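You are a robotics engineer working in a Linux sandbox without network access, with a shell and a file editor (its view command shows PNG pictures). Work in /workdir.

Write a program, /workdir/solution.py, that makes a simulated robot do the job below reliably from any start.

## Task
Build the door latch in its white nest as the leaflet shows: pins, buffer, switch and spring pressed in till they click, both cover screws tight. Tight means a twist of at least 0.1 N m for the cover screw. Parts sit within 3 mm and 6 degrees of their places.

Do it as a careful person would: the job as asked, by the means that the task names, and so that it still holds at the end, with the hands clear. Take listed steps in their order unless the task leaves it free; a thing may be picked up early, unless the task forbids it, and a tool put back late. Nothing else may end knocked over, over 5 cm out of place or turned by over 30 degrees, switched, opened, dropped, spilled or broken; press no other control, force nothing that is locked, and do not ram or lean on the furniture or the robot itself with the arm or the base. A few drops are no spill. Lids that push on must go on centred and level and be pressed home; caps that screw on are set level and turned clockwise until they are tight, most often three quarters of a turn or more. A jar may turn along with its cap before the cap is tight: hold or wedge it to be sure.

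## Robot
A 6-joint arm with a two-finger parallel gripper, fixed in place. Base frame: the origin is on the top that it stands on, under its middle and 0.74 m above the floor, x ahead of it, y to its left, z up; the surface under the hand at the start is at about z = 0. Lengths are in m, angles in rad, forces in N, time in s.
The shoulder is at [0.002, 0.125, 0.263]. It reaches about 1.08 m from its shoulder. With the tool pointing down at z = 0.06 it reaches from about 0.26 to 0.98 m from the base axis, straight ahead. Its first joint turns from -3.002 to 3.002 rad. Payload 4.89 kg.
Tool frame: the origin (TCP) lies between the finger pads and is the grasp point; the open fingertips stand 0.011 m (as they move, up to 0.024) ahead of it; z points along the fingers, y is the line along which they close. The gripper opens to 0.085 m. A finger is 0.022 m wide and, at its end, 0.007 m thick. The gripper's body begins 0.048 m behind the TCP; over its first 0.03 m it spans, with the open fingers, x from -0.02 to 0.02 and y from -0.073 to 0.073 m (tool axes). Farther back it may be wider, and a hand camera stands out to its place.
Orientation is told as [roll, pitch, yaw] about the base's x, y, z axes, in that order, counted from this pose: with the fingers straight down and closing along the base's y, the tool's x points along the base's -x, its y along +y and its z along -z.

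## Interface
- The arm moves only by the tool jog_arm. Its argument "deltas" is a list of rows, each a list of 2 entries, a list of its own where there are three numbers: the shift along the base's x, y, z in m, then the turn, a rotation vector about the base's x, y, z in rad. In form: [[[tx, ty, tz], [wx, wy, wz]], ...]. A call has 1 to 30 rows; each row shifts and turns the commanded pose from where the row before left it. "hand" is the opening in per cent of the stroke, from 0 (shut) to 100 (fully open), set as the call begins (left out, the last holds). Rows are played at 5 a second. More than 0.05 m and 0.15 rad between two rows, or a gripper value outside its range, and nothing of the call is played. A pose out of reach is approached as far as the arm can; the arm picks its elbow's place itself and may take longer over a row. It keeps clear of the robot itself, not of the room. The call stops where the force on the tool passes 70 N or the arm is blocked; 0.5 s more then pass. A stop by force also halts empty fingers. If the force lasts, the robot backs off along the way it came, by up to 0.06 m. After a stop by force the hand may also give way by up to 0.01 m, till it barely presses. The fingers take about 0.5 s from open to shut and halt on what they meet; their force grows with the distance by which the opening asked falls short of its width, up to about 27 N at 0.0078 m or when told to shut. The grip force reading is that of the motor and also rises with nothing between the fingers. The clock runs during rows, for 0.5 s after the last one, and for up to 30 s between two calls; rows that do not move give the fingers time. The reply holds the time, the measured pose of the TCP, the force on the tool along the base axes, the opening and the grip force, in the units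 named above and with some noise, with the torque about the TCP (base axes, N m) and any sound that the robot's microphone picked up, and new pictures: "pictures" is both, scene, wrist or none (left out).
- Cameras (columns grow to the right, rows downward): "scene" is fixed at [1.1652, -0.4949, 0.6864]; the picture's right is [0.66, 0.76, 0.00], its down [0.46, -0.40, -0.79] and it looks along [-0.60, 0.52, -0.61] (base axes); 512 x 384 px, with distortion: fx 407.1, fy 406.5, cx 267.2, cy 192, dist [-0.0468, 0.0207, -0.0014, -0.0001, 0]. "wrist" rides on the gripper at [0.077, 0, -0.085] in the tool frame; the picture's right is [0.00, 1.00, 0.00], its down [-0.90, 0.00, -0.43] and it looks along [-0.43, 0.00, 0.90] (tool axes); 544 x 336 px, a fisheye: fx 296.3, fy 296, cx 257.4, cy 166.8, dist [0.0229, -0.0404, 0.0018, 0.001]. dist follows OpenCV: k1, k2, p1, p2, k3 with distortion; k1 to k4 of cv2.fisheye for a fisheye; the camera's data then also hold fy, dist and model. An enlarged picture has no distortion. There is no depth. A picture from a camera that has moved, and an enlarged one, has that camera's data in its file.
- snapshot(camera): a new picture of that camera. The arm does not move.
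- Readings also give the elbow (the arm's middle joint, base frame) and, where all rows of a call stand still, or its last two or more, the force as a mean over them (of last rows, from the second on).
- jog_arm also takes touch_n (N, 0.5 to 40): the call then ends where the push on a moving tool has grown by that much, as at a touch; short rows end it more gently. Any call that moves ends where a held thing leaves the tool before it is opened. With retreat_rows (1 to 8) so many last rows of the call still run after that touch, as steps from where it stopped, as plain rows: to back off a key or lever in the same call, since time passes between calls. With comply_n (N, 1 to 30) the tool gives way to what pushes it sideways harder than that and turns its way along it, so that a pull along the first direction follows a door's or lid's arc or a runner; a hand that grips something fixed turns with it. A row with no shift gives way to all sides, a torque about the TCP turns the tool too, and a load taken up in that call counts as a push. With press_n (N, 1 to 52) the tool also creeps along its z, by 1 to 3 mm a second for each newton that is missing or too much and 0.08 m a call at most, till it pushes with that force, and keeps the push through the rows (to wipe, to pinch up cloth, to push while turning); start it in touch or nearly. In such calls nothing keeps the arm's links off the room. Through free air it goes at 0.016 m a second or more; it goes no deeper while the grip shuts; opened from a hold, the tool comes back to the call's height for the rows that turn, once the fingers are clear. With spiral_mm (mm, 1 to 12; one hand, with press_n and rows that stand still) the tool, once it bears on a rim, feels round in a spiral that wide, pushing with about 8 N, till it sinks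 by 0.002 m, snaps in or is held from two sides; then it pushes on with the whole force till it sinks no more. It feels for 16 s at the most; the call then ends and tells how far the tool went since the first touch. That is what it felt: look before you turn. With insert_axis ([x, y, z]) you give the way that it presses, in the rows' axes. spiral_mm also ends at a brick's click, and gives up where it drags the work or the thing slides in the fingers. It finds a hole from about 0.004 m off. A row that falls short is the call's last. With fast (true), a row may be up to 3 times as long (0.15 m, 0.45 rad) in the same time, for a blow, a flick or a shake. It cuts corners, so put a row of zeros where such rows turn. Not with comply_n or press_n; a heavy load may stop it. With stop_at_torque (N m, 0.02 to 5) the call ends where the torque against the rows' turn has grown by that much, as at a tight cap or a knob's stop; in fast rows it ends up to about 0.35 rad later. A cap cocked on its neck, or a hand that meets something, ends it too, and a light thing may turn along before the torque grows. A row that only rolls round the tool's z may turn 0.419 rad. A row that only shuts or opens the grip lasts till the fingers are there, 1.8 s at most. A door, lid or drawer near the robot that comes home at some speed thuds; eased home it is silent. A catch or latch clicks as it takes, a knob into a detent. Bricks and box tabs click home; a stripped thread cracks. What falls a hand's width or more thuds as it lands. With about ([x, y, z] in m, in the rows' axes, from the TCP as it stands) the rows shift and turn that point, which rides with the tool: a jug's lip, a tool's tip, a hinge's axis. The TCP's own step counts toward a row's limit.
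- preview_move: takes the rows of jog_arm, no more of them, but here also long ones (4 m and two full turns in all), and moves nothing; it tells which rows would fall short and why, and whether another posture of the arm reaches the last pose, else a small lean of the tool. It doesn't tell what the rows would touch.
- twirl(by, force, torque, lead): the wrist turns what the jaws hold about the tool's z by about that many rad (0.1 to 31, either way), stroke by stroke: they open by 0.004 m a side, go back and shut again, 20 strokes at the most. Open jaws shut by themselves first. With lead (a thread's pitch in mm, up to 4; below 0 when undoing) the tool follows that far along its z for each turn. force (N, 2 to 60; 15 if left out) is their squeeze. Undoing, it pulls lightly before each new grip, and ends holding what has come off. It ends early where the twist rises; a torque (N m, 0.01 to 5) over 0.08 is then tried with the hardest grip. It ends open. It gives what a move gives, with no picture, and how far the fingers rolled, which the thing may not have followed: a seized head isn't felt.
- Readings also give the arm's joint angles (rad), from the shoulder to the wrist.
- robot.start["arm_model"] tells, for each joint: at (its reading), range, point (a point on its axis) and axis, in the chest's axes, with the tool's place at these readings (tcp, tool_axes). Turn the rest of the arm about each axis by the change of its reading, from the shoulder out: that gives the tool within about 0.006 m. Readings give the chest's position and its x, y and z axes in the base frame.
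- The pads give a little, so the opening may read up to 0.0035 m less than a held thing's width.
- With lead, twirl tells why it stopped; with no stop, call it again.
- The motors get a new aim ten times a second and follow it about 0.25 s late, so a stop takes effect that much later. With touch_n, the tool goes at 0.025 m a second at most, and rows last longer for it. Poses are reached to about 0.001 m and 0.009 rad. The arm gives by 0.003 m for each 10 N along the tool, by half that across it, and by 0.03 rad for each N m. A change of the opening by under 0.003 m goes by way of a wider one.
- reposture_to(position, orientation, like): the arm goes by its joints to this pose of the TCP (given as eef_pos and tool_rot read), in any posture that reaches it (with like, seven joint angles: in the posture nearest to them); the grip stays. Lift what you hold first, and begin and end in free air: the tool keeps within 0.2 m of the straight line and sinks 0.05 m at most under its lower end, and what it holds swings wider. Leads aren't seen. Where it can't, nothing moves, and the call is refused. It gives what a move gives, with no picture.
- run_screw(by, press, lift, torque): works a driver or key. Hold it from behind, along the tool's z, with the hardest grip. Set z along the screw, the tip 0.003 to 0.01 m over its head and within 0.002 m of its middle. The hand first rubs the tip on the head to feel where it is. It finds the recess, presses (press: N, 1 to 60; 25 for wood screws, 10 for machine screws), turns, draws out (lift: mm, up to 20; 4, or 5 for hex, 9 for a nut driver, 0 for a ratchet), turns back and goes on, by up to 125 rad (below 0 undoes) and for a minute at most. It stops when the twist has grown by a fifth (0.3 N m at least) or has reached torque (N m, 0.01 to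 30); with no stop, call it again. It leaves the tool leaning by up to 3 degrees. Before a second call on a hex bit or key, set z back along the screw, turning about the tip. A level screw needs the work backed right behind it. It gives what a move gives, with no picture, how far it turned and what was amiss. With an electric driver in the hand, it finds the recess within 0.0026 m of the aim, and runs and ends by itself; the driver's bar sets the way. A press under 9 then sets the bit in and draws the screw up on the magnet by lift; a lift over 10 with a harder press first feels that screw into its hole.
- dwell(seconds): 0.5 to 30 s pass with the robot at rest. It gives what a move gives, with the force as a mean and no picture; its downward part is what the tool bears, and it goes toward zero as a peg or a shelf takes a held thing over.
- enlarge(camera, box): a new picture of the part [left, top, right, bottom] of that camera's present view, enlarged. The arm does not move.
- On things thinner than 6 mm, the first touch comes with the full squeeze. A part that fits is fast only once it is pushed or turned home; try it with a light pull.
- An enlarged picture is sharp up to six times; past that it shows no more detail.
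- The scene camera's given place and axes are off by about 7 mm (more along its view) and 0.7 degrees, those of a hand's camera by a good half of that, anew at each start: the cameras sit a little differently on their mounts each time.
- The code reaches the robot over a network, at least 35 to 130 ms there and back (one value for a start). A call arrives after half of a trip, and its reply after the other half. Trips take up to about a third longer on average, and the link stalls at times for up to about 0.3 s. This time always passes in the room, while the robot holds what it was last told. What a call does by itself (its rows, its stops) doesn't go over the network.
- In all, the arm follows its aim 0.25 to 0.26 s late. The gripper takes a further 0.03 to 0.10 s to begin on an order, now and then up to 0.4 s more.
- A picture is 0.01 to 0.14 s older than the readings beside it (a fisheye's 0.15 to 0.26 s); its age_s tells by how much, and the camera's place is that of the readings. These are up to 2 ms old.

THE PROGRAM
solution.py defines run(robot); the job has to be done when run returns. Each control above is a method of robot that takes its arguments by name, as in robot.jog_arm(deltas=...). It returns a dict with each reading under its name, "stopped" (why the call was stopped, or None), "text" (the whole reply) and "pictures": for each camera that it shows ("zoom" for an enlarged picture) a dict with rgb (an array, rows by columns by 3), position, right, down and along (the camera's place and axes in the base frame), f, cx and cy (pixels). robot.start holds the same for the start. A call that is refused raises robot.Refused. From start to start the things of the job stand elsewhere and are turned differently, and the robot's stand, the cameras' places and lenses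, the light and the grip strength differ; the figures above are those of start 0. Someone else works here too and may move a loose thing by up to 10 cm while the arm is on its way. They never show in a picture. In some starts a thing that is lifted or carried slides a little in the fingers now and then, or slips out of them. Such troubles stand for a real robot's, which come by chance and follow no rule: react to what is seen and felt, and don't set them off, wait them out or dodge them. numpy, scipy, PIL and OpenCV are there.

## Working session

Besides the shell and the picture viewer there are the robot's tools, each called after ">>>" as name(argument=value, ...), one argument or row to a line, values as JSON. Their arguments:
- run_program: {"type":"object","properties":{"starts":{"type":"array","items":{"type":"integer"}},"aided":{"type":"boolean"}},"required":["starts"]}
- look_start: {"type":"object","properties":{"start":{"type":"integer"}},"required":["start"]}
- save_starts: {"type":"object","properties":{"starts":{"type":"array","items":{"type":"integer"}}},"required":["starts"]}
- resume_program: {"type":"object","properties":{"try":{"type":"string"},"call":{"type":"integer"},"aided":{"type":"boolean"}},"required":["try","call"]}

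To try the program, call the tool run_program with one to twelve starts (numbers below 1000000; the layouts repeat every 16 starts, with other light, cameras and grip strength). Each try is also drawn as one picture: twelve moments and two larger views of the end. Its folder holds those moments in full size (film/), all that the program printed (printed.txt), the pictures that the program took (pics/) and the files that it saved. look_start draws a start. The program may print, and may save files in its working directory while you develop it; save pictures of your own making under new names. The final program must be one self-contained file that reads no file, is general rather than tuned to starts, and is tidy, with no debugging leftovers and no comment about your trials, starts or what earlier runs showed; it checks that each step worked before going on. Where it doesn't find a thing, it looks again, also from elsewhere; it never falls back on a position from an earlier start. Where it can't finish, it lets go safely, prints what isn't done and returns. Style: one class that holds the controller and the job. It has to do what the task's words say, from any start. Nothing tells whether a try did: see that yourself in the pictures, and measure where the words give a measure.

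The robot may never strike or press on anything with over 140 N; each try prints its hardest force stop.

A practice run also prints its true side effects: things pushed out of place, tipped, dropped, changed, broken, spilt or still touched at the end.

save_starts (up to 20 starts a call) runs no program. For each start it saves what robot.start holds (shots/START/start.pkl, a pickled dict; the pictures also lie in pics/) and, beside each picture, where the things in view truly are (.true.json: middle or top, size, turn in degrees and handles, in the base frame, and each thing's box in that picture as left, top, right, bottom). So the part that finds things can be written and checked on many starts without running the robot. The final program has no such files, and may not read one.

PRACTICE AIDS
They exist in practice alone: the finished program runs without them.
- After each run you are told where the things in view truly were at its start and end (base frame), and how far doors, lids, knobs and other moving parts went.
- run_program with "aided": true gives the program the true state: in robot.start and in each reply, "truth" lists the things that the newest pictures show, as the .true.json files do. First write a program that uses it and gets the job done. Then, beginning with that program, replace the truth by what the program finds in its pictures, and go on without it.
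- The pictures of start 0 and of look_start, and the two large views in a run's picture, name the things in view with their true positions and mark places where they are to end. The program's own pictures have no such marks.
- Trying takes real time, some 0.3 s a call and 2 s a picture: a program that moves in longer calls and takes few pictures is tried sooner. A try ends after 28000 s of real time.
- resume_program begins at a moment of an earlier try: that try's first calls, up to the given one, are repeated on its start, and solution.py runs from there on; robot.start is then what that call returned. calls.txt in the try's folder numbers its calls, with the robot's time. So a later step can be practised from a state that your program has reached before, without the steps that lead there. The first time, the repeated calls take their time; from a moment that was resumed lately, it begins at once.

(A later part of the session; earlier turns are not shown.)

>>> run_program(
  starts=[100,101,102,103,104,105,106,107,108,109,110,111],
  aided=false,
)

```text
start 100: the program ran to its end; ended at 977 s after 441 calls; force stops 0; side effects: none; picture: runs/042_start100/film.png
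truly, at the start (base frame, m): latch frame middle [0.518, -0.095, 0.012], turned -51.0 degrees; latch claw middle [0.242, -0.088, 0.008], turned 0.0 degrees; latch pawl middle [0.453, 0.031, 0.008], turned 77.0 degrees; release lever middle [0.375, 0.151, 0.01], turned 168.0 degrees; latch cover middle [0.331, 0.041, 0.009], turned -77.0 degrees; pivot pin middle [0.616, -0.102, 0.015], turned 8.0 degrees; pivot pin middle [0.865, 0.121, 0.015], turned 40.0 degrees; rubber buffer middle [0.783, 0.094, 0.009], turned 110.0 degrees; micro switch middle [0.627, 0.198, 0.008], turned -44.0 degrees; pawl spring middle [0.721, -0.115, 0.007], turned 102.0 degrees; cover screw middle [0.742, 0.106, 0.008], turned -111.0 degrees; cover screw middle [0.946, 0.055, 0.008], turned 73.0 degrees; leaflet middle [0.673, 0.376, 0.133], turned -14.0 degrees
truly, at the end (base frame, m): latch frame middle [0.6, 0.07, 0.032], turned 0.0 degrees; latch claw middle [0.587, 0.062, 0.034], turned 1.0 degrees; latch pawl middle [0.623, 0.063, 0.034], turned -1.0 degrees; release lever middle [0.649, 0.069, 0.046], turned -1.0 degrees; latch cover middle [0.6, 0.079, 0.052], turned -1.0 degrees; pawl spring middle [0.643, 0.056, 0.028], turned 0.0 degrees; cover screw middle [0.652, 0.098, 0.042], turned 3.0 degrees; electric cross screwdriver middle [0.957, 0.143, 0.159], turned 19.0 degrees; way bar (green end pushed in: it drives in; red: o middle [0.959, 0.139, 0.108], slid to 0.005 (shut -0.005, open 0.005); electric cross screwdriver shaft middle [0.957, 0.145, 0.055], turned to 0.1 degrees (shut 0.0, open 360.0); tool block middle [0.958, 0.145, 0.035], turned 19.0 degrees; leaflet middle [0.673, 0.376, 0.133], turned -14.0 degrees
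truly, parts that move: way bar (green end pushed in: it drives in; red: o slides from -5 (shut) to 5 (open) mm: 5 at the start, 5 to 5 on the way, 5 at the end; electric cross screwdriver shaft turns from 0 (shut) to 360 (open) degrees: -0 at the start, -0 to 0.1 on the way, 0.1 at the end
The latch is built and both screws are tight.

start 101: the program ran to its end; ended at 910 s after 403 calls; force stops 0; side effects: none; picture: runs/042_start101/film.png
truly, at the start (base frame, m): latch frame middle [0.296, -0.42, 0.012], turned -102.0 degrees; latch claw middle [0.269, -0.28, 0.008], turned -116.0 degrees; latch pawl middle [0.236, -0.084, 0.008], turned -139.0 degrees; release lever middle [0.272, -0.183, 0.01], turned -129.0 degrees; latch cover middle [0.499, -0.168, 0.009], turned 131.0 degrees; pivot pin middle [0.367, -0.292, 0.015], turned -100.0 degrees; pivot pin middle [0.605, -0.351, 0.015], turned -110.0 degrees; rubber buffer middle [0.398, -0.463, 0.009], turned -171.0 degrees; micro switch middle [0.398, -0.602, 0.008], turned -124.0 degrees; pawl spring middle [0.624, -0.293, 0.007], turned 100.0 degrees; cover screw middle [0.61, -0.31, 0.008], turned 165.0 degrees; cover screw middle [0.706, -0.491, 0.008], turned 93.0 degrees; electric cross screwdriver middle [0.772, -0.418, 0.159], turned -18.0 degrees; way bar (green end pushed in: it drives in; red: o middle [0.771, -0.422, 0.108], slid to 0.005 (shut -0.005, open 0.005)
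truly, at the end (base frame, m): latch frame middle [0.439, -0.269, 0.032], turned -45.0 degrees; latch claw middle [0.423, -0.265, 0.034], turned -45.0 degrees; latch pawl middle [0.45, -0.29, 0.034], turned -47.0 degrees; release lever middle [0.472, -0.304, 0.046], turned -46.0 degrees; latch cover middle [0.445, -0.262, 0.052], turned -46.0 degrees; pivot pin middle [0.465, -0.281, 0.035], turned -109.0 degrees; pawl spring middle [0.459, -0.309, 0.028], turned -45.0 degrees; cover screw middle [0.495, -0.286, 0.042], turned -119.0 degrees; electric cross screwdriver middle [0.773, -0.416, 0.159], turned -19.0 degrees; way bar (green end pushed in: it drives in; red: o middle [0.772, -0.421, 0.109], slid to 0.005 (shut -0.005, open 0.005); electric cross screwdriver shaft middle [0.773, -0.416, 0.055], turned to 0.0 degrees (shut 0.0, open 360.0); tool block middle [0.773, -0.417, 0.035], turned -18.0 degrees
truly, parts that move: way bar (green end pushed in: it drives in; red: o slides from -5 (shut) to 5 (open) mm: 5 at the start, 5 to 5 on the way, 5 at the end; electric cross screwdriver shaft turns from 0 (shut) to 360 (open) degrees: -0 at the start, -0 to -0 on the way, 0 at the end
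The latch is built and both screws are tight.

start 102: the program ran to its end; ended at 850 s after 388 calls; force stops 0; side effects: none; picture: runs/042_start102/film.png
truly, at the start (base frame, m): latch frame middle [0.34, 0.16, 0.012], turned -4.0 degrees; latch claw middle [0.469, 0.081, 0.008], turned -41.0 degrees; latch pawl middle [0.158, 0.249, 0.008], turned -105.0 degrees; release lever middle [0.392, 0.276, 0.01], turned -109.0 degrees; latch cover middle [0.389, 0.425, 0.009], turned 109.0 degrees; pivot pin middle [0.884, 0.281, 0.015], turned 41.0 degrees; pivot pin middle [0.659, 0.194, 0.015], turned 132.0 degrees; rubber buffer middle [0.678, 0.101, 0.009], turned -107.0 degrees; micro switch middle [0.555, 0.374, 0.008], turned -136.0 degrees; pawl spring middle [0.951, 0.106, 0.007], turned 130.0 degrees; cover screw middle [0.525, 0.09, 0.008], turned 169.0 degrees
truly, at the end (base frame, m): latch frame middle [0.55, 0.22, 0.032], turned 0.0 degrees; latch claw middle [0.537, 0.212, 0.034], turned 0.0 degrees; latch pawl middle [0.574, 0.213, 0.034], turned 2.0 degrees; release lever middle [0.599, 0.221, 0.046], turned 3.0 degrees; latch cover middle [0.55, 0.229, 0.052], turned 0.0 degrees; pivot pin middle [0.524, 0.212, 0.035], turned -111.0 degrees; pivot pin middle [0.578, 0.23, 0.035], turned 176.0 degrees; pawl spring middle [0.593, 0.206, 0.028], turned 0.0 degrees; cover screw middle [0.498, 0.248, 0.042], turned -45.0 degrees; cover screw middle [0.602, 0.248, 0.042], turned 123.0 degrees; electric cross screwdriver middle [0.836, 0.348, 0.159], turned -8.0 degrees; way bar (green end pushed in: it drives in; red: o middle [0.835, 0.344, 0.108], slid to 0.005 (shut -0.005, open 0.005); electric cross screwdriver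 shaft middle [0.835, 0.35, 0.055], turned to 0.0 degrees (shut 0.0, open 360.0); tool block middle [0.834, 0.35, 0.035], turned -8.0 degrees; leaflet middle [0.711, 0.513, 0.133], turned 2.0 degrees
truly, parts that move: way bar (green end pushed in: it drives in; red: o slides from -5 (shut) to 5 (open) mm: 5 at the start, 5 to 5 on the way, 5 at the end; electric cross screwdriver shaft turns from 0 (shut) to 360 (open) degrees: -0 at the start, -0 to -0 on the way, 0 at the end
The latch is built and both screws are tight.

start 103: the program ran to its end; ended at 956 s after 418 calls; force stops 0; side effects: none; picture: runs/042_start103/film.png
truly, at the start (base frame, m): latch frame middle [0.341, 0.017, 0.012], turned 60.0 degrees; latch claw middle [0.319, 0.24, 0.008], turned -106.0 degrees; latch pawl middle [0.574, 0.233, 0.008], turned -81.0 degrees; release lever middle [0.407, 0.149, 0.01], turned -157.0 degrees; latch cover middle [0.723, 0.225, 0.009], turned -57.0 degrees; pivot pin middle [0.809, 0.203, 0.015], turned 161.0 degrees; pivot pin middle [0.668, -0.029, 0.015], turned 110.0 degrees; rubber buffer middle [0.751, -0.046, 0.009], turned 69.0 degrees; micro switch middle [0.522, 0.009, 0.008], turned -136.0 degrees; pawl spring middle [0.73, 0.098, 0.007], turned 114.0 degrees; cover screw middle [0.975, 0.156, 0.008], turned 172.0 degrees; cover screw middle [0.97, 0.11, 0.008], turned 177.0 degrees
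truly, at the end (base frame, m): latch frame middle [0.6, 0.12, 0.032], turned 0.0 degrees; latch claw middle [0.587, 0.112, 0.034], turned 1.0 degrees; latch pawl middle [0.623, 0.113, 0.034], turned -1.0 degrees; release lever middle [0.649, 0.12, 0.046], turned 0.0 degrees; latch cover middle [0.6, 0.129, 0.052], turned 0.0 degrees; pivot pin middle [0.628, 0.13, 0.035], turned 162.0 degrees; pawl spring middle [0.643, 0.106, 0.028], turned 0.0 degrees; cover screw middle [0.652, 0.148, 0.042], turned -131.0 degrees; electric cross screwdriver middle [0.932, 0.227, 0.159], turned 14.0 degrees; way bar (green end pushed in: it drives in; red: o middle [0.932, 0.221, 0.109], slid to 0.005 (shut -0.005, open 0.005); electric cross screwdriver shaft middle [0.93, 0.226, 0.055], turned to 0.1 degrees (shut 0.0, open 360.0); tool block middle [0.93, 0.226, 0.035], turned 15.0 degrees; leaflet middle [0.631, 0.447, 0.133], turned -4.0 degrees
truly, parts that move: way bar (green end pushed in: it drives in; red: o slides from -5 (shut) to 5 (open) mm: 5 at the start, 5 to 5 on the way, 5 at the end; electric cross screwdriver shaft turns from 0 (shut) to 360 (open) degrees: -0 at the start, -0 to 0.1 on the way, 0.1 at the end
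The latch is built and both screws are tight.

start 104: the program ran to its end; ended at 720 s after 274 calls; force stops 0; side effects: none; picture: runs/042_start104/film.png
truly, at the start (base frame, m): latch frame middle [0.348, -0.62, 0.012], turned 105.0 degrees; latch claw middle [0.161, -0.954, 0.008], turned 105.0 degrees; latch pawl middle [0.213, -0.801, 0.008], turned 175.0 degrees; release lever middle [0.311, -0.835, 0.01], turned 11.0 degrees; latch cover middle [0.136, -0.496, 0.009], turned 42.0 degrees; pivot pin middle [0.412, -0.465, 0.015], turned 10.0 degrees; pivot pin middle [0.366, -0.389, 0.015], turned -6.0 degrees; rubber buffer middle [0.186, -0.357, 0.009], turned -160.0 degrees; micro switch middle [0.454, -0.525, 0.008], turned -12.0 degrees; pawl spring middle [0.344, -0.495, 0.007], turned -155.0 degrees; cover screw middle [0.297, -0.229, 0.008], turned -15.0 degrees; cover screw middle [0.382, -0.499, 0.008], turned -35.0 degrees; electric cross screwdriver middle [0.08, -0.318, 0.159], turned 68.0 degrees
truly, at the end (base frame, m): latch frame middle [0.229, -0.6, 0.032], turned 90.0 degrees; latch claw middle [0.161, -0.954, 0.008], turned 105.0 degrees; latch pawl middle [0.213, -0.801, 0.008], turned 175.0 degrees; release lever middle [0.311, -0.835, 0.01], turned 11.0 degrees; latch cover middle [0.136, -0.496, 0.009], turned 42.0 degrees; pivot pin middle [0.237, -0.626, 0.035], turned -66.0 degrees; pivot pin middle [0.219, -0.572, 0.035], turned -22.0 degrees; rubber buffer middle [0.212, -0.6, 0.029], turned 64.0 degrees; micro switch middle [0.21, -0.628, 0.029], turned 90.0 degrees; pawl spring middle [0.344, -0.495, 0.007], turned -155.0 degrees; cover screw middle [0.297, -0.229, 0.008], turned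 -15.0 degrees
truly, parts that move: way bar (green end pushed in: it drives in; red: o slides from -5 (shut) to 5 (open) mm: 5 at the start, 5 to 5 on the way, 5 at the end; electric cross screwdriver shaft turns from 0 (shut) to 360 (open) degrees: -0 at the start, -0 to -0 on the way, -0 at the end
Stopped: no switch was found that could be gripped. Not done: setting in the switch, setting in the spring, setting in the claw, setting in the pawl, setting in the lever, setting in the cover, setting in the screw, setting in the screw, tightening the screws, clearing away.

start 105: the program ran to its end; ended at 1113 s after 486 calls; force stops 0; side effects: none; picture: runs/042_start105/film.png
truly, at the start (base frame, m): latch frame middle [0.487, 0.103, 0.012], turned -91.0 degrees; latch claw middle [0.146, 0.217, 0.008], turned -167.0 degrees; latch pawl middle [0.367, 0.187, 0.008], turned 71.0 degrees; release lever middle [0.439, 0.42, 0.01], turned -88.0 degrees; latch cover middle [0.371, 0.3, 0.009], turned -88.0 degrees; pivot pin middle [0.571, 0.179, 0.015], turned -85.0 degrees; pivot pin middle [0.692, 0.042, 0.015], turned 165.0 degrees; rubber buffer middle [0.604, 0.216, 0.009], turned 76.0 degrees; micro switch middle [0.524, 0.396, 0.008], turned 56.0 degrees; pawl spring middle [0.617, 0.271, 0.006], turned -180.0 degrees; electric cross screwdriver middle [0.74, 0.388, 0.159], turned -8.0 degrees; leaflet middle [0.512, 0.6, 0.133], turned 2.0 degrees; way bar (green end pushed in: it drives in; red: o middle [0.74, 0.383, 0.108], slid to 0.005 (shut -0.005, open 0.005); tool block middle [0.741, 0.389, 0.035], turned -8.0 degrees
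truly, at the end (base frame, m): latch frame middle [0.5, 0.27, 0.032], turned 0.0 degrees; latch claw middle [0.487, 0.262, 0.034], turned 1.0 degrees; latch pawl middle [0.523, 0.263, 0.034], turned -2.0 degrees; release lever middle [0.549, 0.268, 0.046], turned -2.0 degrees; latch cover middle [0.5, 0.279, 0.052], turned 0.0 degrees; pivot pin middle [0.528, 0.28, 0.035], turned -69.0 degrees; pivot pin middle [0.474, 0.262, 0.035], turned 148.0 degrees; pawl spring middle [0.543, 0.256, 0.028], turned 0.0 degrees; cover screw middle [0.552, 0.298, 0.042], turned -107.0 degrees; cover screw middle [0.448, 0.298, 0.042], turned 25.0 degrees; electric cross screwdriver middle [0.742, 0.39, 0.159], turned -8.0 degrees; way bar (green end pushed in: it drives in; red: o middle [0.74, 0.385, 0.109], slid to 0.005 (shut -0.005, open 0.005); electric cross screwdriver shaft middle [0.74, 0.39, 0.055], turned to 0.1 degrees (shut 0.0, open 360.0); tool block middle [0.74, 0.39, 0.035], turned -8.0 degrees; leaflet middle [0.512, 0.6, 0.133], turned 2.0 degrees
truly, parts that move: way bar (green end pushed in: it drives in; red: o slides from -5 (shut) to 5 (open) mm: 5 at the start, 5 to 5 on the way, 5 at the end; electric cross screwdriver shaft turns from 0 (shut) to 360 (open) degrees: -0 at the start, -0 to 0.1 on the way, 0.1 at the end
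The latch is built and both screws are tight.

start 106: the program ran to its end; ended at 1226 s after 514 calls; force stops 0; side effects: none; picture: runs/042_start106/film.png
truly, at the start (base frame, m): latch frame middle [0.11, 0.399, 0.012], turned -57.0 degrees; latch claw middle [-0.093, 0.48, 0.008], turned -25.0 degrees; latch pawl middle [0.029, 0.549, 0.008], turned 165.0 degrees; release lever middle [0.208, 0.246, 0.01], turned 94.0 degrees; latch cover middle [0.124, 0.709, 0.009], turned 17.0 degrees; pivot pin middle [0.259, 0.704, 0.015], turned -33.0 degrees; pivot pin middle [0.062, 0.635, 0.015], turned 82.0 degrees; rubber buffer middle [0.437, 0.809, 0.008], turned 141.0 degrees; micro switch middle [0.3, 0.538, 0.008], turned 14.0 degrees; pawl spring middle [0.273, 0.475, 0.007], turned 118.0 degrees; cover screw middle [0.441, 0.619, 0.008], turned 42.0 degrees; cover screw middle [0.368, 0.713, 0.01], turned 65.0 degrees; leaflet middle [-0.029, 0.825, 0.133], turned 41.0 degrees
truly, at the end (base frame, m): latch frame middle [0.198, 0.58, 0.032], turned 45.0 degrees; latch claw middle [0.194, 0.565, 0.034], turned 45.0 degrees; latch pawl middle [0.219, 0.591, 0.034], turned 43.0 degrees; release lever middle [0.233, 0.614, 0.046], turned 44.0 degrees; latch cover middle [0.192, 0.586, 0.052], turned 45.0 degrees; pivot pin middle [0.185, 0.556, 0.035], turned -93.0 degrees; pivot pin middle [0.21, 0.607, 0.035], turned 68.0 degrees; pawl spring middle [0.238, 0.6, 0.028], turned 46.0 degrees; cover screw middle [0.215, 0.636, 0.042], turned -172.0 degrees; cover screw middle [0.141, 0.563, 0.042], turned 87.0 degrees; electric cross screwdriver middle [0.241, 0.844, 0.159], turned 27.0 degrees; way bar (green end pushed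 in: it drives in; red: o middle [0.244, 0.839, 0.109], slid to 0.005 (shut -0.005, open 0.005); electric cross screwdriver shaft middle [0.242, 0.844, 0.055], turned to 0.0 degrees (shut 0.0, open 360.0); tool block middle [0.242, 0.844, 0.035], turned 27.0 degrees; leaflet middle [-0.029, 0.825, 0.133], turned 41.0 degrees
truly, parts that move: way bar (green end pushed in: it drives in; red: o slides from -5 (shut) to 5 (open) mm: 5 at the start, 5 to 5 on the way, 5 at the end; electric cross screwdriver shaft turns from 0 (shut) to 360 (open) degrees: -0 at the start, -0 to -0 on the way, 0 at the end
The latch is built and both screws are tight.

start 107: the program ran to its end; ended at 1662 s after 720 calls; force stops 0; side effects: none; picture: runs/042_start107/film.png
truly, at the start (base frame, m): latch frame middle [0.473, -0.793, 0.012], turned 37.0 degrees; latch claw middle [0.348, -0.749, 0.008], turned 19.0 degrees; latch pawl middle [0.347, -0.861, 0.008], turned 48.0 degrees; release lever middle [0.195, -0.74, 0.01], turned 27.0 degrees; latch cover middle [0.111, -0.674, 0.009], turned 38.0 degrees; pivot pin middle [0.248, -0.369, 0.015], turned -140.0 degrees; pivot pin middle [0.463, -0.663, 0.015], turned 27.0 degrees; rubber buffer middle [0.293, -0.529, 0.009], turned -177.0 degrees; micro switch middle [0.157, -0.358, 0.008], turned 45.0 degrees; pawl spring middle [0.111, -0.564, 0.007], turned -96.0 degrees; cover screw middle [0.203, -0.523, 0.005], turned 159.0 degrees; cover screw middle [0.147, -0.549, 0.008], turned -150.0 degrees; electric cross screwdriver middle [-0.014, -0.464, 0.159], turned 131.0 degrees; way bar (green end pushed in: it drives in; red: o middle [-0.01, -0.461, 0.108], slid to 0.005 (shut -0.005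, open 0.005); electric cross screwdriver shaft middle [-0.014, -0.465, 0.055], turned to -0.0 degrees (shut 0.0, open 360.0); tool block middle [-0.015, -0.465, 0.035], turned 131.0 degrees
truly, at the end (base frame, m): latch frame middle [0.233, -0.615, 0.032], turned 135.0 degrees; latch claw middle [0.248, -0.619, 0.034], turned 138.0 degrees; latch pawl middle [0.222, -0.594, 0.034], turned 134.0 degrees; release lever middle [0.2, -0.58, 0.046], turned 133.0 degrees; latch cover middle [0.227, -0.622, 0.052], turned 135.0 degrees; pawl spring middle [0.213, -0.575, 0.028], turned 135.0 degrees; electric cross screwdriver middle [-0.011, -0.46, 0.159], turned 131.0 degrees; way bar (green end pushed in: it drives in; red: o middle [-0.007, -0.458, 0.108], slid to 0.005 (shut -0.005, open 0.005); electric cross screwdriver shaft middle [-0.01, -0.462, 0.055], turned to 0.1 degrees (shut 0.0, open 360.0); tool block middle [-0.01, -0.462, 0.035], turned 128.0 degrees; leaflet middle [-0.095, -0.759, 0.133], turned 128.0 degrees
truly, parts that move: way bar (green end pushed in: it drives in; red: o slides from -5 (shut) to 5 (open) mm: 5 at the start, 5 to 5 on the way, 5 at the end; electric cross screwdriver shaft turns from 0 (shut) to 360 (open) degrees: -0 at the start, -0 to 0.1 on the way, 0.1 at the end
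The latch is built and both screws are tight.

start 108: the program ran to its end; ended at 943 s after 461 calls; force stops 0; side effects: none; picture: runs/042_start108/film.png
truly, at the start (base frame, m): latch frame middle [0.611, 0.113, 0.012], turned 5.0 degrees; latch claw middle [0.542, 0.409, 0.008], turned -85.0 degrees; latch pawl middle [0.413, 0.366, 0.008], turned -89.0 degrees; release lever middle [0.396, 0.176, 0.01], turned -26.0 degrees; latch cover middle [0.659, 0.362, 0.009], turned 20.0 degrees; pivot pin middle [0.579, 0.471, 0.015], turned 128.0 degrees; pivot pin middle [0.774, 0.133, 0.015], turned -123.0 degrees; rubber buffer middle [0.769, 0.089, 0.009], turned -3.0 degrees; micro switch middle [0.962, 0.203, 0.008], turned -54.0 degrees; pawl spring middle [0.791, 0.296, 0.007], turned -12.0 degrees; leaflet middle [0.612, 0.612, 0.133], turned -3.0 degrees
truly, at the end (base frame, m): latch frame middle [0.6, 0.27, 0.032], turned 0.0 degrees; latch claw middle [0.587, 0.261, 0.034], turned -1.0 degrees; latch pawl middle [0.624, 0.263, 0.034], turned 0.0 degrees; release lever middle [0.649, 0.27, 0.046], turned 1.0 degrees; latch cover middle [0.6, 0.279, 0.052], turned 0.0 degrees; pivot pin middle [0.574, 0.262, 0.035], turned -154.0 degrees; pawl spring middle [0.643, 0.256, 0.028], turned 0.0 degrees; cover screw middle [0.548, 0.298, 0.042], turned -58.0 degrees; cover screw middle [0.652, 0.298, 0.042], turned -98.0 degrees; electric cross screwdriver middle [0.799, 0.403, 0.159], turned -7.0 degrees; way bar (green end pushed in: it drives in; red: o middle [0.798, 0.399, 0.108], slid to 0.005 (shut -0.005, open 0.005); electric cross screwdriver shaft middle [0.799, 0.405, 0.055], turned to 0.1 degrees (shut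 0.0, open 360.0); tool block middle [0.798, 0.406, 0.035], turned -7.0 degrees; leaflet middle [0.612, 0.612, 0.133], turned -3.0 degrees
truly, parts that move: way bar (green end pushed in: it drives in; red: o slides from -5 (shut) to 5 (open) mm: 5 at the start, 5 to 5 on the way, 5 at the end; electric cross screwdriver shaft turns from 0 (shut) to 360 (open) degrees: -0 at the start, -0 to 0.1 on the way, 0.1 at the end
The latch is built and both screws are tight.

start 109: the program ran to its end; ended at 1050 s after 492 calls; force stops 0; side effects: none; picture: runs/042_start109/film.png
truly, at the start (base frame, m): latch frame middle [0.594, 0.112, 0.012], turned 18.0 degrees; latch claw middle [0.364, 0.337, 0.008], turned -15.0 degrees; latch pawl middle [0.274, 0.287, 0.008], turned -35.0 degrees; release lever middle [0.257, 0.434, 0.01], turned 68.0 degrees; latch cover middle [0.412, 0.05, 0.009], turned -33.0 degrees; pivot pin middle [0.439, 0.352, 0.015], turned 146.0 degrees; pivot pin middle [0.529, 0.405, 0.015], turned 26.0 degrees; rubber buffer middle [0.518, 0.363, 0.009], turned -15.0 degrees; micro switch middle [0.921, 0.139, 0.008], turned 60.0 degrees; pawl spring middle [0.661, 0.258, 0.006], turned -90.0 degrees; cover screw middle [0.823, 0.139, 0.008], turned 178.0 degrees; cover screw middle [0.591, 0.436, 0.008], turned 161.0 degrees
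truly, at the end (base frame, m): latch frame middle [0.55, 0.27, 0.032], turned 0.0 degrees; latch claw middle [0.537, 0.262, 0.034], turned 1.0 degrees; latch pawl middle [0.573, 0.263, 0.034], turned -2.0 degrees; release lever middle [0.598, 0.269, 0.046], turned -2.0 degrees; latch cover middle [0.55, 0.279, 0.052], turned 0.0 degrees; pivot pin middle [0.524, 0.262, 0.035], turned 72.0 degrees; pivot pin middle [0.578, 0.28, 0.035], turned 10.0 degrees; pawl spring middle [0.593, 0.256, 0.028], turned 0.0 degrees; cover screw middle [0.602, 0.298, 0.042], turned -38.0 degrees; cover screw middle [0.498, 0.298, 0.042], turned -87.0 degrees; electric cross screwdriver middle [0.753, 0.331, 0.159], turned -11.0 degrees; way bar (green end pushed in: it drives in; red: o middle [0.751, 0.327, 0.108], slid to 0.005 (shut -0.005, open 0.005); electric cross screwdriver shaft middle [0.751, 0.333, 0.055], turned to 0.0 degrees (shut 0.0, open 360.0); tool block middle [0.751, 0.333, 0.035], turned -11.0 degrees; leaflet middle [0.624, 0.62, 0.133], turned -3.0 degrees
truly, parts that move: way bar (green end pushed in: it drives in; red: o slides from -5 (shut) to 5 (open) mm: 5 at the start, 5 to 5 on the way, 5 at the end; electric cross screwdriver shaft turns from 0 (shut) to 360 (open) degrees: -0 at the start, -0 to -0 on the way, 0 at the end
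The latch is built and both screws are tight.

start 110: the program ran to its end; ended at 1122 s after 532 calls; force stops 0; side effects: none; picture: runs/042_start110/film.png
truly, at the start (base frame, m): latch frame middle [0.554, 0.039, 0.012], turned 23.0 degrees; latch claw middle [0.24, 0.251, 0.008], turned 56.0 degrees; latch pawl middle [0.371, 0.451, 0.008], turned -51.0 degrees; release lever middle [0.656, 0.316, 0.01], turned 0.0 degrees; latch cover middle [0.435, 0.3, 0.009], turned 116.0 degrees; pivot pin middle [0.869, 0.118, 0.015], turned -74.0 degrees; pivot pin middle [0.838, 0.328, 0.015], turned -148.0 degrees; rubber buffer middle [0.736, 0.093, 0.009], turned 167.0 degrees; micro switch middle [0.789, 0.292, 0.008], turned 45.0 degrees; pawl spring middle [0.697, 0.104, 0.007], turned -144.0 degrees; cover screw middle [0.732, 0.329, 0.008], turned 33.0 degrees; cover screw middle [0.67, 0.134, 0.008], turned 169.0 degrees
truly, at the end (base frame, m): latch frame middle [0.6, 0.22, 0.032], turned 0.0 degrees; latch claw middle [0.587, 0.212, 0.034], turned 0.0 degrees; latch pawl middle [0.623, 0.213, 0.034], turned -2.0 degrees; release lever middle [0.649, 0.218, 0.046], turned -2.0 degrees; latch cover middle [0.6, 0.229, 0.052], turned -1.0 degrees; pawl spring middle [0.643, 0.206, 0.028], turned 1.0 degrees; cover screw middle [0.652, 0.248, 0.042], turned 144.0 degrees; electric cross screwdriver middle [0.929, 0.328, 0.159], turned 7.0 degrees; way bar (green end pushed in: it drives in; red: o middle [0.929, 0.322, 0.109], slid to 0.005 (shut -0.005, open 0.005); electric cross screwdriver shaft middle [0.927, 0.327, 0.055], turned to 0.1 degrees (shut 0.0, open 360.0); tool block middle [0.927, 0.327, 0.035],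 turned 7.0 degrees; leaflet middle [0.656, 0.496, 0.133], turned -3.0 degrees
truly, parts that move: way bar (green end pushed in: it drives in; red: o slides from -5 (shut) to 5 (open) mm: 5 at the start, 5 to 5 on the way, 5 at the end; electric cross screwdriver shaft turns from 0 (shut) to 360 (open) degrees: -0 at the start, -0 to 0.1 on the way, 0.1 at the end
The latch is built and both screws are tight.

start 111: the program ran to its end; ended at 1000 s after 460 calls; force stops 0; side effects: none; picture: runs/042_start111/film.png
truly, at the start (base frame, m): latch frame middle [0.581, 0.052, 0.012], turned -119.0 degrees; latch claw middle [0.443, 0.251, 0.008], turned 133.0 degrees; latch pawl middle [0.461, 0.338, 0.008], turned -150.0 degrees; release lever middle [0.568, 0.395, 0.01], turned 78.0 degrees; latch cover middle [0.291, 0.374, 0.009], turned -141.0 degrees; pivot pin middle [0.775, 0.385, 0.015], turned 90.0 degrees; pivot pin middle [0.75, 0.298, 0.015], turned -62.0 degrees; rubber buffer middle [0.817, 0.343, 0.009], turned 28.0 degrees; micro switch middle [0.685, 0.084, 0.008], turned 174.0 degrees; pawl spring middle [0.976, 0.328, 0.007], turned -42.0 degrees; cover screw middle [0.725, 0.185, 0.008], turned -163.0 degrees; cover screw middle [0.873, 0.313, 0.008], turned -23.0 degrees
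truly, at the end (base frame, m): latch frame middle [0.6, 0.27, 0.032], turned 0.0 degrees; latch claw middle [0.587, 0.262, 0.034], turned 1.0 degrees; latch pawl middle [0.623, 0.263, 0.034], turned -2.0 degrees; release lever middle [0.648, 0.269, 0.046], turned -2.0 degrees; latch cover middle [0.6, 0.279, 0.052], turned -1.0 degrees; pivot pin middle [0.628, 0.28, 0.035], turned 93.0 degrees; pivot pin middle [0.574, 0.262, 0.035], turned -121.0 degrees; pawl spring middle [0.643, 0.256, 0.028], turned 0.0 degrees; cover screw middle [0.548, 0.298, 0.042], turned -18.0 degrees; cover screw middle [0.652, 0.298, 0.042], turned 68.0 degrees; electric cross screwdriver middle [0.873, 0.418, 0.159], turned -12.0 degrees; way bar (green end pushed in: it drives in; red: o middle [0.872, 0.413, 0.109], slid to 0.005 (shut -0.005, open 0.005); electric cross screwdriver shaft middle [0.873, 0.418, 0.055], turned to 0.1 degrees (shut 0.0, open 360.0); tool block middle [0.872, 0.419, 0.035], turned -12.0 degrees; leaflet middle [0.535, 0.581, 0.133], turned 0.0 degrees
truly, parts that move: way bar (green end pushed in: it drives in; red: o slides from -5 (shut) to 5 (open) mm: 5 at the start, 5 to 5 on the way, 5 at the end; electric cross screwdriver shaft turns from 0 (shut) to 360 (open) degrees: -0 at the start, -0 to 0.1 on the way, 0.1 at the end
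The latch is built and both screws are tight.
```

```bash
cd /workdir; ls runs/042_start104 runs/042_start104/pics | head -30; ls runs/042_start104/pics | tail -70 | grep png | tr '\n' ' '; sed -n 135,215p runs/042_start104/calls.txt | cut -c1-200
```

```text
runs/042_start104:
calls.txt
film
film.png
pics
printed.txt
solution.py

runs/042_start104/pics:
000_scene.json
000_scene.png
000_wrist.json
000_wrist.png
004_zoom.json
004_zoom.png
007_zoom.json
007_zoom.png
010_zoom.json
010_zoom.png
012_zoom.json
012_zoom.png
015_zoom.json
015_zoom.png
017_zoom.json
017_zoom.png
020_zoom.json
020_zoom.png
022_zoom.json
022_zoom.png
025_zoom.json
239_zoom.png 241_zoom.png 243_zoom.png 245_zoom.png 248_zoom.png 250_zoom.png 252_zoom.png 254_zoom.png 256_zoom.png 258_zoom.png 260_zoom.png 262_zoom.png 265_zoom.png 267_zoom.png 269_zoom.png 271_zoom.png 273_zoom.png 275_zoom.png 277_zoom.png 279_zoom.png 282_zoom.png 284_zoom.png 286_zoom.png 288_zoom.png 290_zoom.png 292_zoom.png 294_zoom.png 296_zoom.png 299_zoom.png 301_zoom.png 303_zoom.png 305_zoom.png 307_zoom.png 309_zoom.png 311_zoom.png 135 321.4 s jog_arm
136 321.5 s enlarge
137 323.9 s jog_arm
138 325.7 s jog_arm
139 326.8 s jog_arm
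140 328.0 s jog_arm
141 330.1 s jog_arm
142 331.9 s jog_arm
143 333.6 s jog_arm
144 333.7 s enlarge
145 335.9 s jog_arm
146 337.7 s jog_arm
147 338.8 s jog_arm
148 340.0 s jog_arm
149 342.1 s jog_arm
150 343.9 s jog_arm
151 345.6 s jog_arm
152 345.7 s enlarge
153 350.2 s jog_arm
154 350.3 s enlarge
155 355.2 s jog_arm
156 355.3 s enlarge
157 390.0 s jog_arm
158 390.1 s enlarge
159 395.0 s jog_arm
160 395.1 s enlarge
161 406.0 s jog_arm
162 406.8 s jog_arm
163 406.8 s enlarge
164 408.4 s jog_arm
165 410.4 s jog_arm
166 412.1 s jog_arm
167 416.0 s jog_arm
168 416.1 s enlarge
169 421.1 s jog_arm
170 421.1 s enlarge
171 427.4 s jog_arm
172 427.4 s enlarge
173 429.0 s jog_arm
174 430.7 s jog_arm
175 432.4 s jog_arm
176 436.8 s jog_arm
177 436.8 s enlarge
178 441.8 s jog_arm
179 441.8 s enlarge
180 477.5 s jog_arm
181 478.3 s jog_arm
182 478.3 s enlarge
183 479.9 s jog_arm
184 481.6 s jog_arm
185 483.4 s jog_arm
186 487.5 s jog_arm
187 487.6 s enlarge
188 492.6 s jog_arm
189 492.6 s enlarge
190 498.7 s jog_arm
191 498.8 s enlarge
192 500.4 s jog_arm
193 502.1 s jog_arm
194 503.8 s jog_arm
195 508.2 s jog_arm
196 508.4 s enlarge
197 513.3 s jog_arm
198 513.4 s enlarge
199 522.0 s jog_arm
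200 522.1 s enlarge
201 527.5 s jog_arm
202 527.5 s enlarge
203 541.3 s jog_arm
204 543.5 s jog_arm
205 543.5 s enlarge
206 549.5 s jog_arm
207 549.6 s enlarge
208 557.3 s jog_arm
209 557.3 s enlarge
210 562.7 s jog_arm
211 563.0 s enlarge
212 572.6 s jog_arm
213 572.7 s enlarge
214 575.4 s jog_arm
215 575.5 s enlarge
```

View /workdir/runs/042_start104/film.png

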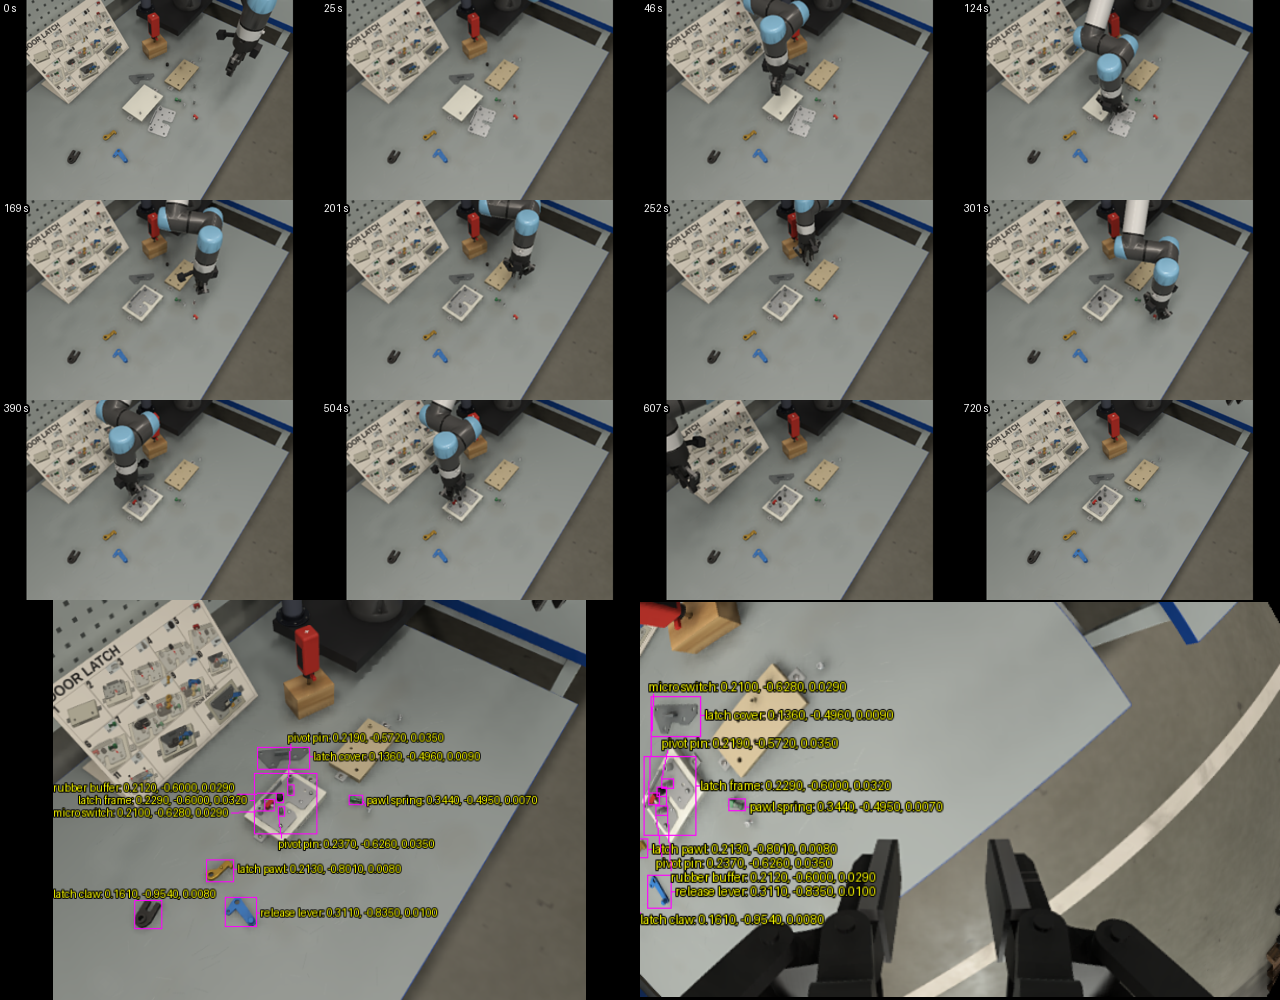

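```bash
cd /workdir; sed -n 100,136p runs/042_start104/calls.txt | awk '{printf "%s:%s:%s ", $1,$2,substr($4,1,1)}'; echo; cat > tmp/pv.py <<'E'
import sys,glob,os,cv2,numpy as np
run,lo,hi=sys.argv[1],int(sys.argv[2]),int(sys.argv[3]); cols=int(sys.argv[4]) if len(sys.argv)>4 else 4
ims=[]
for f in sorted(glob.glob(f'/workdir/runs/{run}/pics/*_zoom.png'),key=lambda f:int(os.path.basename(f).split('_')[0])):
    n=int(os.path.basename(f).split('_')[0])
    if lo<=n<=hi:
        im=cv2.resize(cv2.imread(f),(1400//cols,)*2,interpolation=cv2.INTER_AREA); cv2.putText(im,str(n),(5,22),0,0.7,(0,255,255),2); ims.append(im)
ims=ims[:cols*cols]
while len(ims)%cols: ims.append(np.zeros_like(ims[0]))
cv2.imwrite('/workdir/tmp/a.png',np.vstack([np.hstack(ims[i:i+cols]) for i in range(0,len(ims),cols)]))
E
python3 tmp/pv.py 042_start104 120 190; cat runs/042_start104/pics/152_zoom.json 2>/dev/null | head -c 600
```

```text
100:250.0:e 101:251.8:j 102:253.9:j 103:255.1:j 104:256.5:j 105:258.2:j 106:260.0:j 107:266.7:j 108:268.0:j 109:268.1:e 110:269.7:j 111:270.8:j 112:272.2:j 113:273.6:j 114:275.3:j 115:275.4:e 116:279.5:j 117:279.5:e 118:284.4:j 119:284.5:e 120:298.9:j 121:299.0:e 122:300.6:j 123:302.7:j 124:303.9:j 125:305.0:j 126:306.6:j 127:307.9:j 128:309.5:j 129:314.0:j 130:314.0:e 131:315.6:j 132:316.8:j 133:318.1:j 134:319.7:j 135:321.4:j 136:321.5:e 
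```

View /workdir/tmp/a.png

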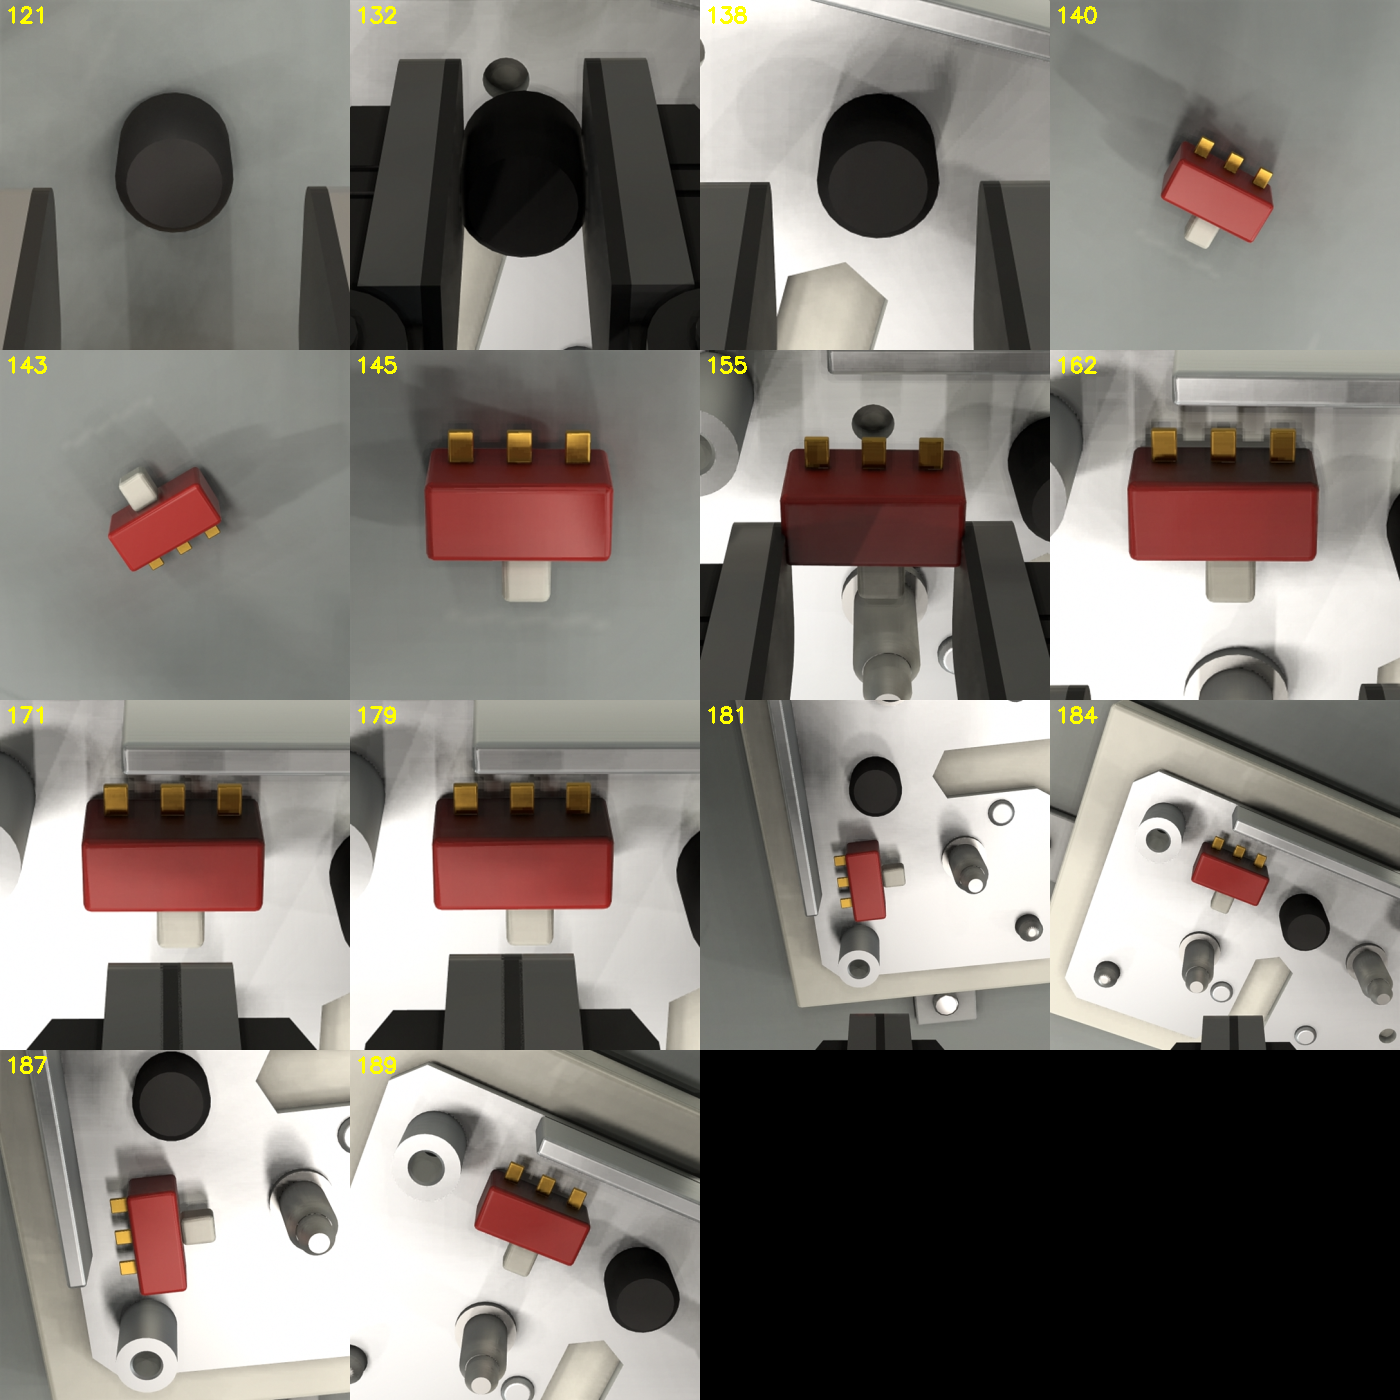

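```bash
cd /workdir; cat > solution.py <<'E'
def run(robot):
    S=[[0,0,0],[0,0,0]]
    def p(tag,r):
        print(tag,r['clock'],r['eef_pos'],r['ft_force'],r['width'],'HEARD',r.get('heard'),'|',r['stopped']); return r
    r=p('start',robot.start)
    r=p('press',robot.jog_arm(deltas=[S]*4,hand=0,press_n=6,insert_axis=[0,0,-1]))
    r=p('open',robot.jog_arm(deltas=[S]*3,hand=(r['width']*1000+3.2)/85*100))
    z=r['eef_pos'][2]
    r=p('rise',robot.jog_arm(deltas=[[[0,0,0.01],[0,0,0]]]*4+[S]*2))
    r=p('shut',robot.jog_arm(deltas=[[[-0.011,0,0],[0,0,0]]]+[S]*4,hand=0))
    for f in (15,15,25):
        r=p('feel',robot.jog_arm(deltas=[[[0,0,-0.0025],[0,0,0]]]*18+[S]*2,touch_n=4))
        r=p('press',robot.jog_arm(deltas=[S]*6,hand=0,press_n=f,insert_axis=[0,0,-1]))
        r=p('rise',robot.jog_arm(deltas=[[[0,0,0.01],[0,0,0]]]*2+[S]*2))
E
```

```text
(no output)
```

>>> resume_program(
  try="042_start104",
  call=132,
  aided=false,
)

```text
start 104: the program ran to its end; ended at 340 s after 13 calls; force stops 0; side effects: none; picture: runs/043_start104/film.png
truly, at the start (base frame, m): latch frame middle [0.348, -0.62, 0.012], turned 105.0 degrees; latch claw middle [0.161, -0.954, 0.008], turned 105.0 degrees; latch pawl middle [0.213, -0.801, 0.008], turned 175.0 degrees; release lever middle [0.311, -0.835, 0.01], turned 11.0 degrees; latch cover middle [0.136, -0.496, 0.009], turned 42.0 degrees; pivot pin middle [0.412, -0.465, 0.015], turned 10.0 degrees; pivot pin middle [0.366, -0.389, 0.015], turned -6.0 degrees; rubber buffer middle [0.186, -0.357, 0.009], turned -160.0 degrees; micro switch middle [0.454, -0.525, 0.008], turned -12.0 degrees; pawl spring middle [0.344, -0.495, 0.007], turned -155.0 degrees; cover screw middle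 [0.297, -0.229, 0.008], turned -15.0 degrees; cover screw middle [0.382, -0.499, 0.008], turned -35.0 degrees; electric cross screwdriver middle [0.08, -0.318, 0.159], turned 68.0 degrees
truly, at the end (base frame, m): latch frame middle [0.229, -0.6, 0.032], turned 90.0 degrees; latch claw middle [0.161, -0.954, 0.008], turned 105.0 degrees; latch pawl middle [0.213, -0.801, 0.008], turned 175.0 degrees; release lever middle [0.311, -0.835, 0.01], turned 11.0 degrees; latch cover middle [0.136, -0.496, 0.009], turned 42.0 degrees; pivot pin middle [0.237, -0.626, 0.035], turned -66.0 degrees; pivot pin middle [0.219, -0.572, 0.035], turned -22.0 degrees; rubber buffer middle [0.212, -0.599, 0.029], turned 64.0 degrees; micro switch middle [0.21, -0.628, 0.029], turned 90.0 degrees; pawl spring middle [0.344, -0.495, 0.007], turned -155.0 degrees; cover screw middle [0.297, -0.229, 0.008], turned -15.0 degrees; leaflet middle [-0.137, -0.59, 0.133], turned 91.0 degrees; tool block middle [0.079, -0.317, 0.035], turned 68.0 degrees; electric cross screwdriver middle [0.08, -0.318, 0.159], turned 68.0 degrees
truly, parts that move: way bar (green end pushed in: it drives in; red: o slides from -5 (shut) to 5 (open) mm: 5 at the start, 5 to 5 on the way, 5 at the end
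start 316.8 [0.2177, -0.6274, 0.0613] [0.6, -0.2, -0.5] 0.0219 HEARD None | None
press 318.1 [0.218, -0.6275, 0.0557] [0.2, 1.6, 5.7] 0.0219 HEARD None | None
open 319.7 [0.218, -0.6274, 0.0558] [-0.2, -0.2, -0.4] 0.0252 HEARD pop | None
rise 321.4 [0.2176, -0.6274, 0.0942] [0.0, 0.5, -0.7] 0.0252 HEARD None | None
shut 323.0 [0.2078, -0.6277, 0.0947] [0.9, 1.0, 0.4] 0.0001 HEARD None | None
feel 326.6 [0.205, -0.6285, 0.0611] [-0.4, -0.3, 0.7] 0.0001 HEARD snap | stopped in row 15: the force on the tool changed by as much as was asked; the commanded pose now lies on the row's line, as far along as the tool got
press 328.4 [0.2051, -0.6285, 0.0609] [-2.4, 4.0, 15.2] 0.0001 HEARD None | None
rise 329.7 [0.2056, -0.6287, 0.0736] [0.1, -0.6, 0.0] 0.0001 HEARD None | None
feel 331.7 [0.2051, -0.6284, 0.0611] [0.3, 0.4, 0.9] 0.0001 HEARD None | stopped in row 7: the force on the tool changed by as much as was asked; the commanded pose now lies on the row's line, as far along as the tool got
press 333.5 [0.2051, -0.6286, 0.0609] [-1.2, 5.4, 14.7] 0.0001 HEARD None | None
rise 334.8 [0.2048, -0.6283, 0.0741] [0.4, 0.4, 0.2] 0.0001 HEARD None | None
feel 336.8 [0.2055, -0.6295, 0.0609] [0.1, 0.4, 0.5] 0.0001 HEARD None | stopped in row 7: the force on the tool changed by as much as was asked; the commanded pose now lies on the row's line, as far along as the tool got
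press 338.5 [0.2055, -0.6298, 0.0606] [-2.0, 9.1, 27.0] 0.0001 HEARD None | None
rise 339.9 [0.2064, -0.6287, 0.0703] [-0.1, -0.2, -0.4] 0.0001 HEARD None | None
```

```bash
cd /workdir; cat > solution.py <<'E'
def run(robot):
    S=[[0,0,0],[0,0,0]]
    def p(tag,r):
        print(tag,r['eef_pos'],r['ft_force'],r['width'],'HEARD',r.get('heard')); return r
    r=p('press',robot.jog_arm(deltas=[S]*4,hand=0,press_n=6,insert_axis=[0,0,-1]))
    r=p('open',robot.jog_arm(deltas=[S]*3,hand=(r['width']*1000+3.2)/85*100))
    robot.enlarge(camera='wrist',box=[190,150,340,300])
    r=p('rise',robot.jog_arm(deltas=[[[0,0,0.01],[0,0,0]]]*4+[S]*2))
    for name,(x,y) in (('buffer',(0.212,-0.600)),('switch',(0.206,-0.628)),('pin',(0.237,-0.626))):
        r=robot.jog_arm(deltas=[[[x-r['eef_pos'][0],y-r['eef_pos'][1],0],[0,0,0]]]+[S]*4,hand=0)
        r=p(name+' feel',robot.jog_arm(deltas=[[[0,0,-0.0025],[0,0,0]]]*18+[S]*2,touch_n=4))
        r=p('press',robot.jog_arm(deltas=[S]*6,hand=0,press_n=15,insert_axis=[0,0,-1]))
        r=p('rise',robot.jog_arm(deltas=[[[0,0,0.01],[0,0,0]]]*3+[S]*2))
E
```

```text
(no output)
```

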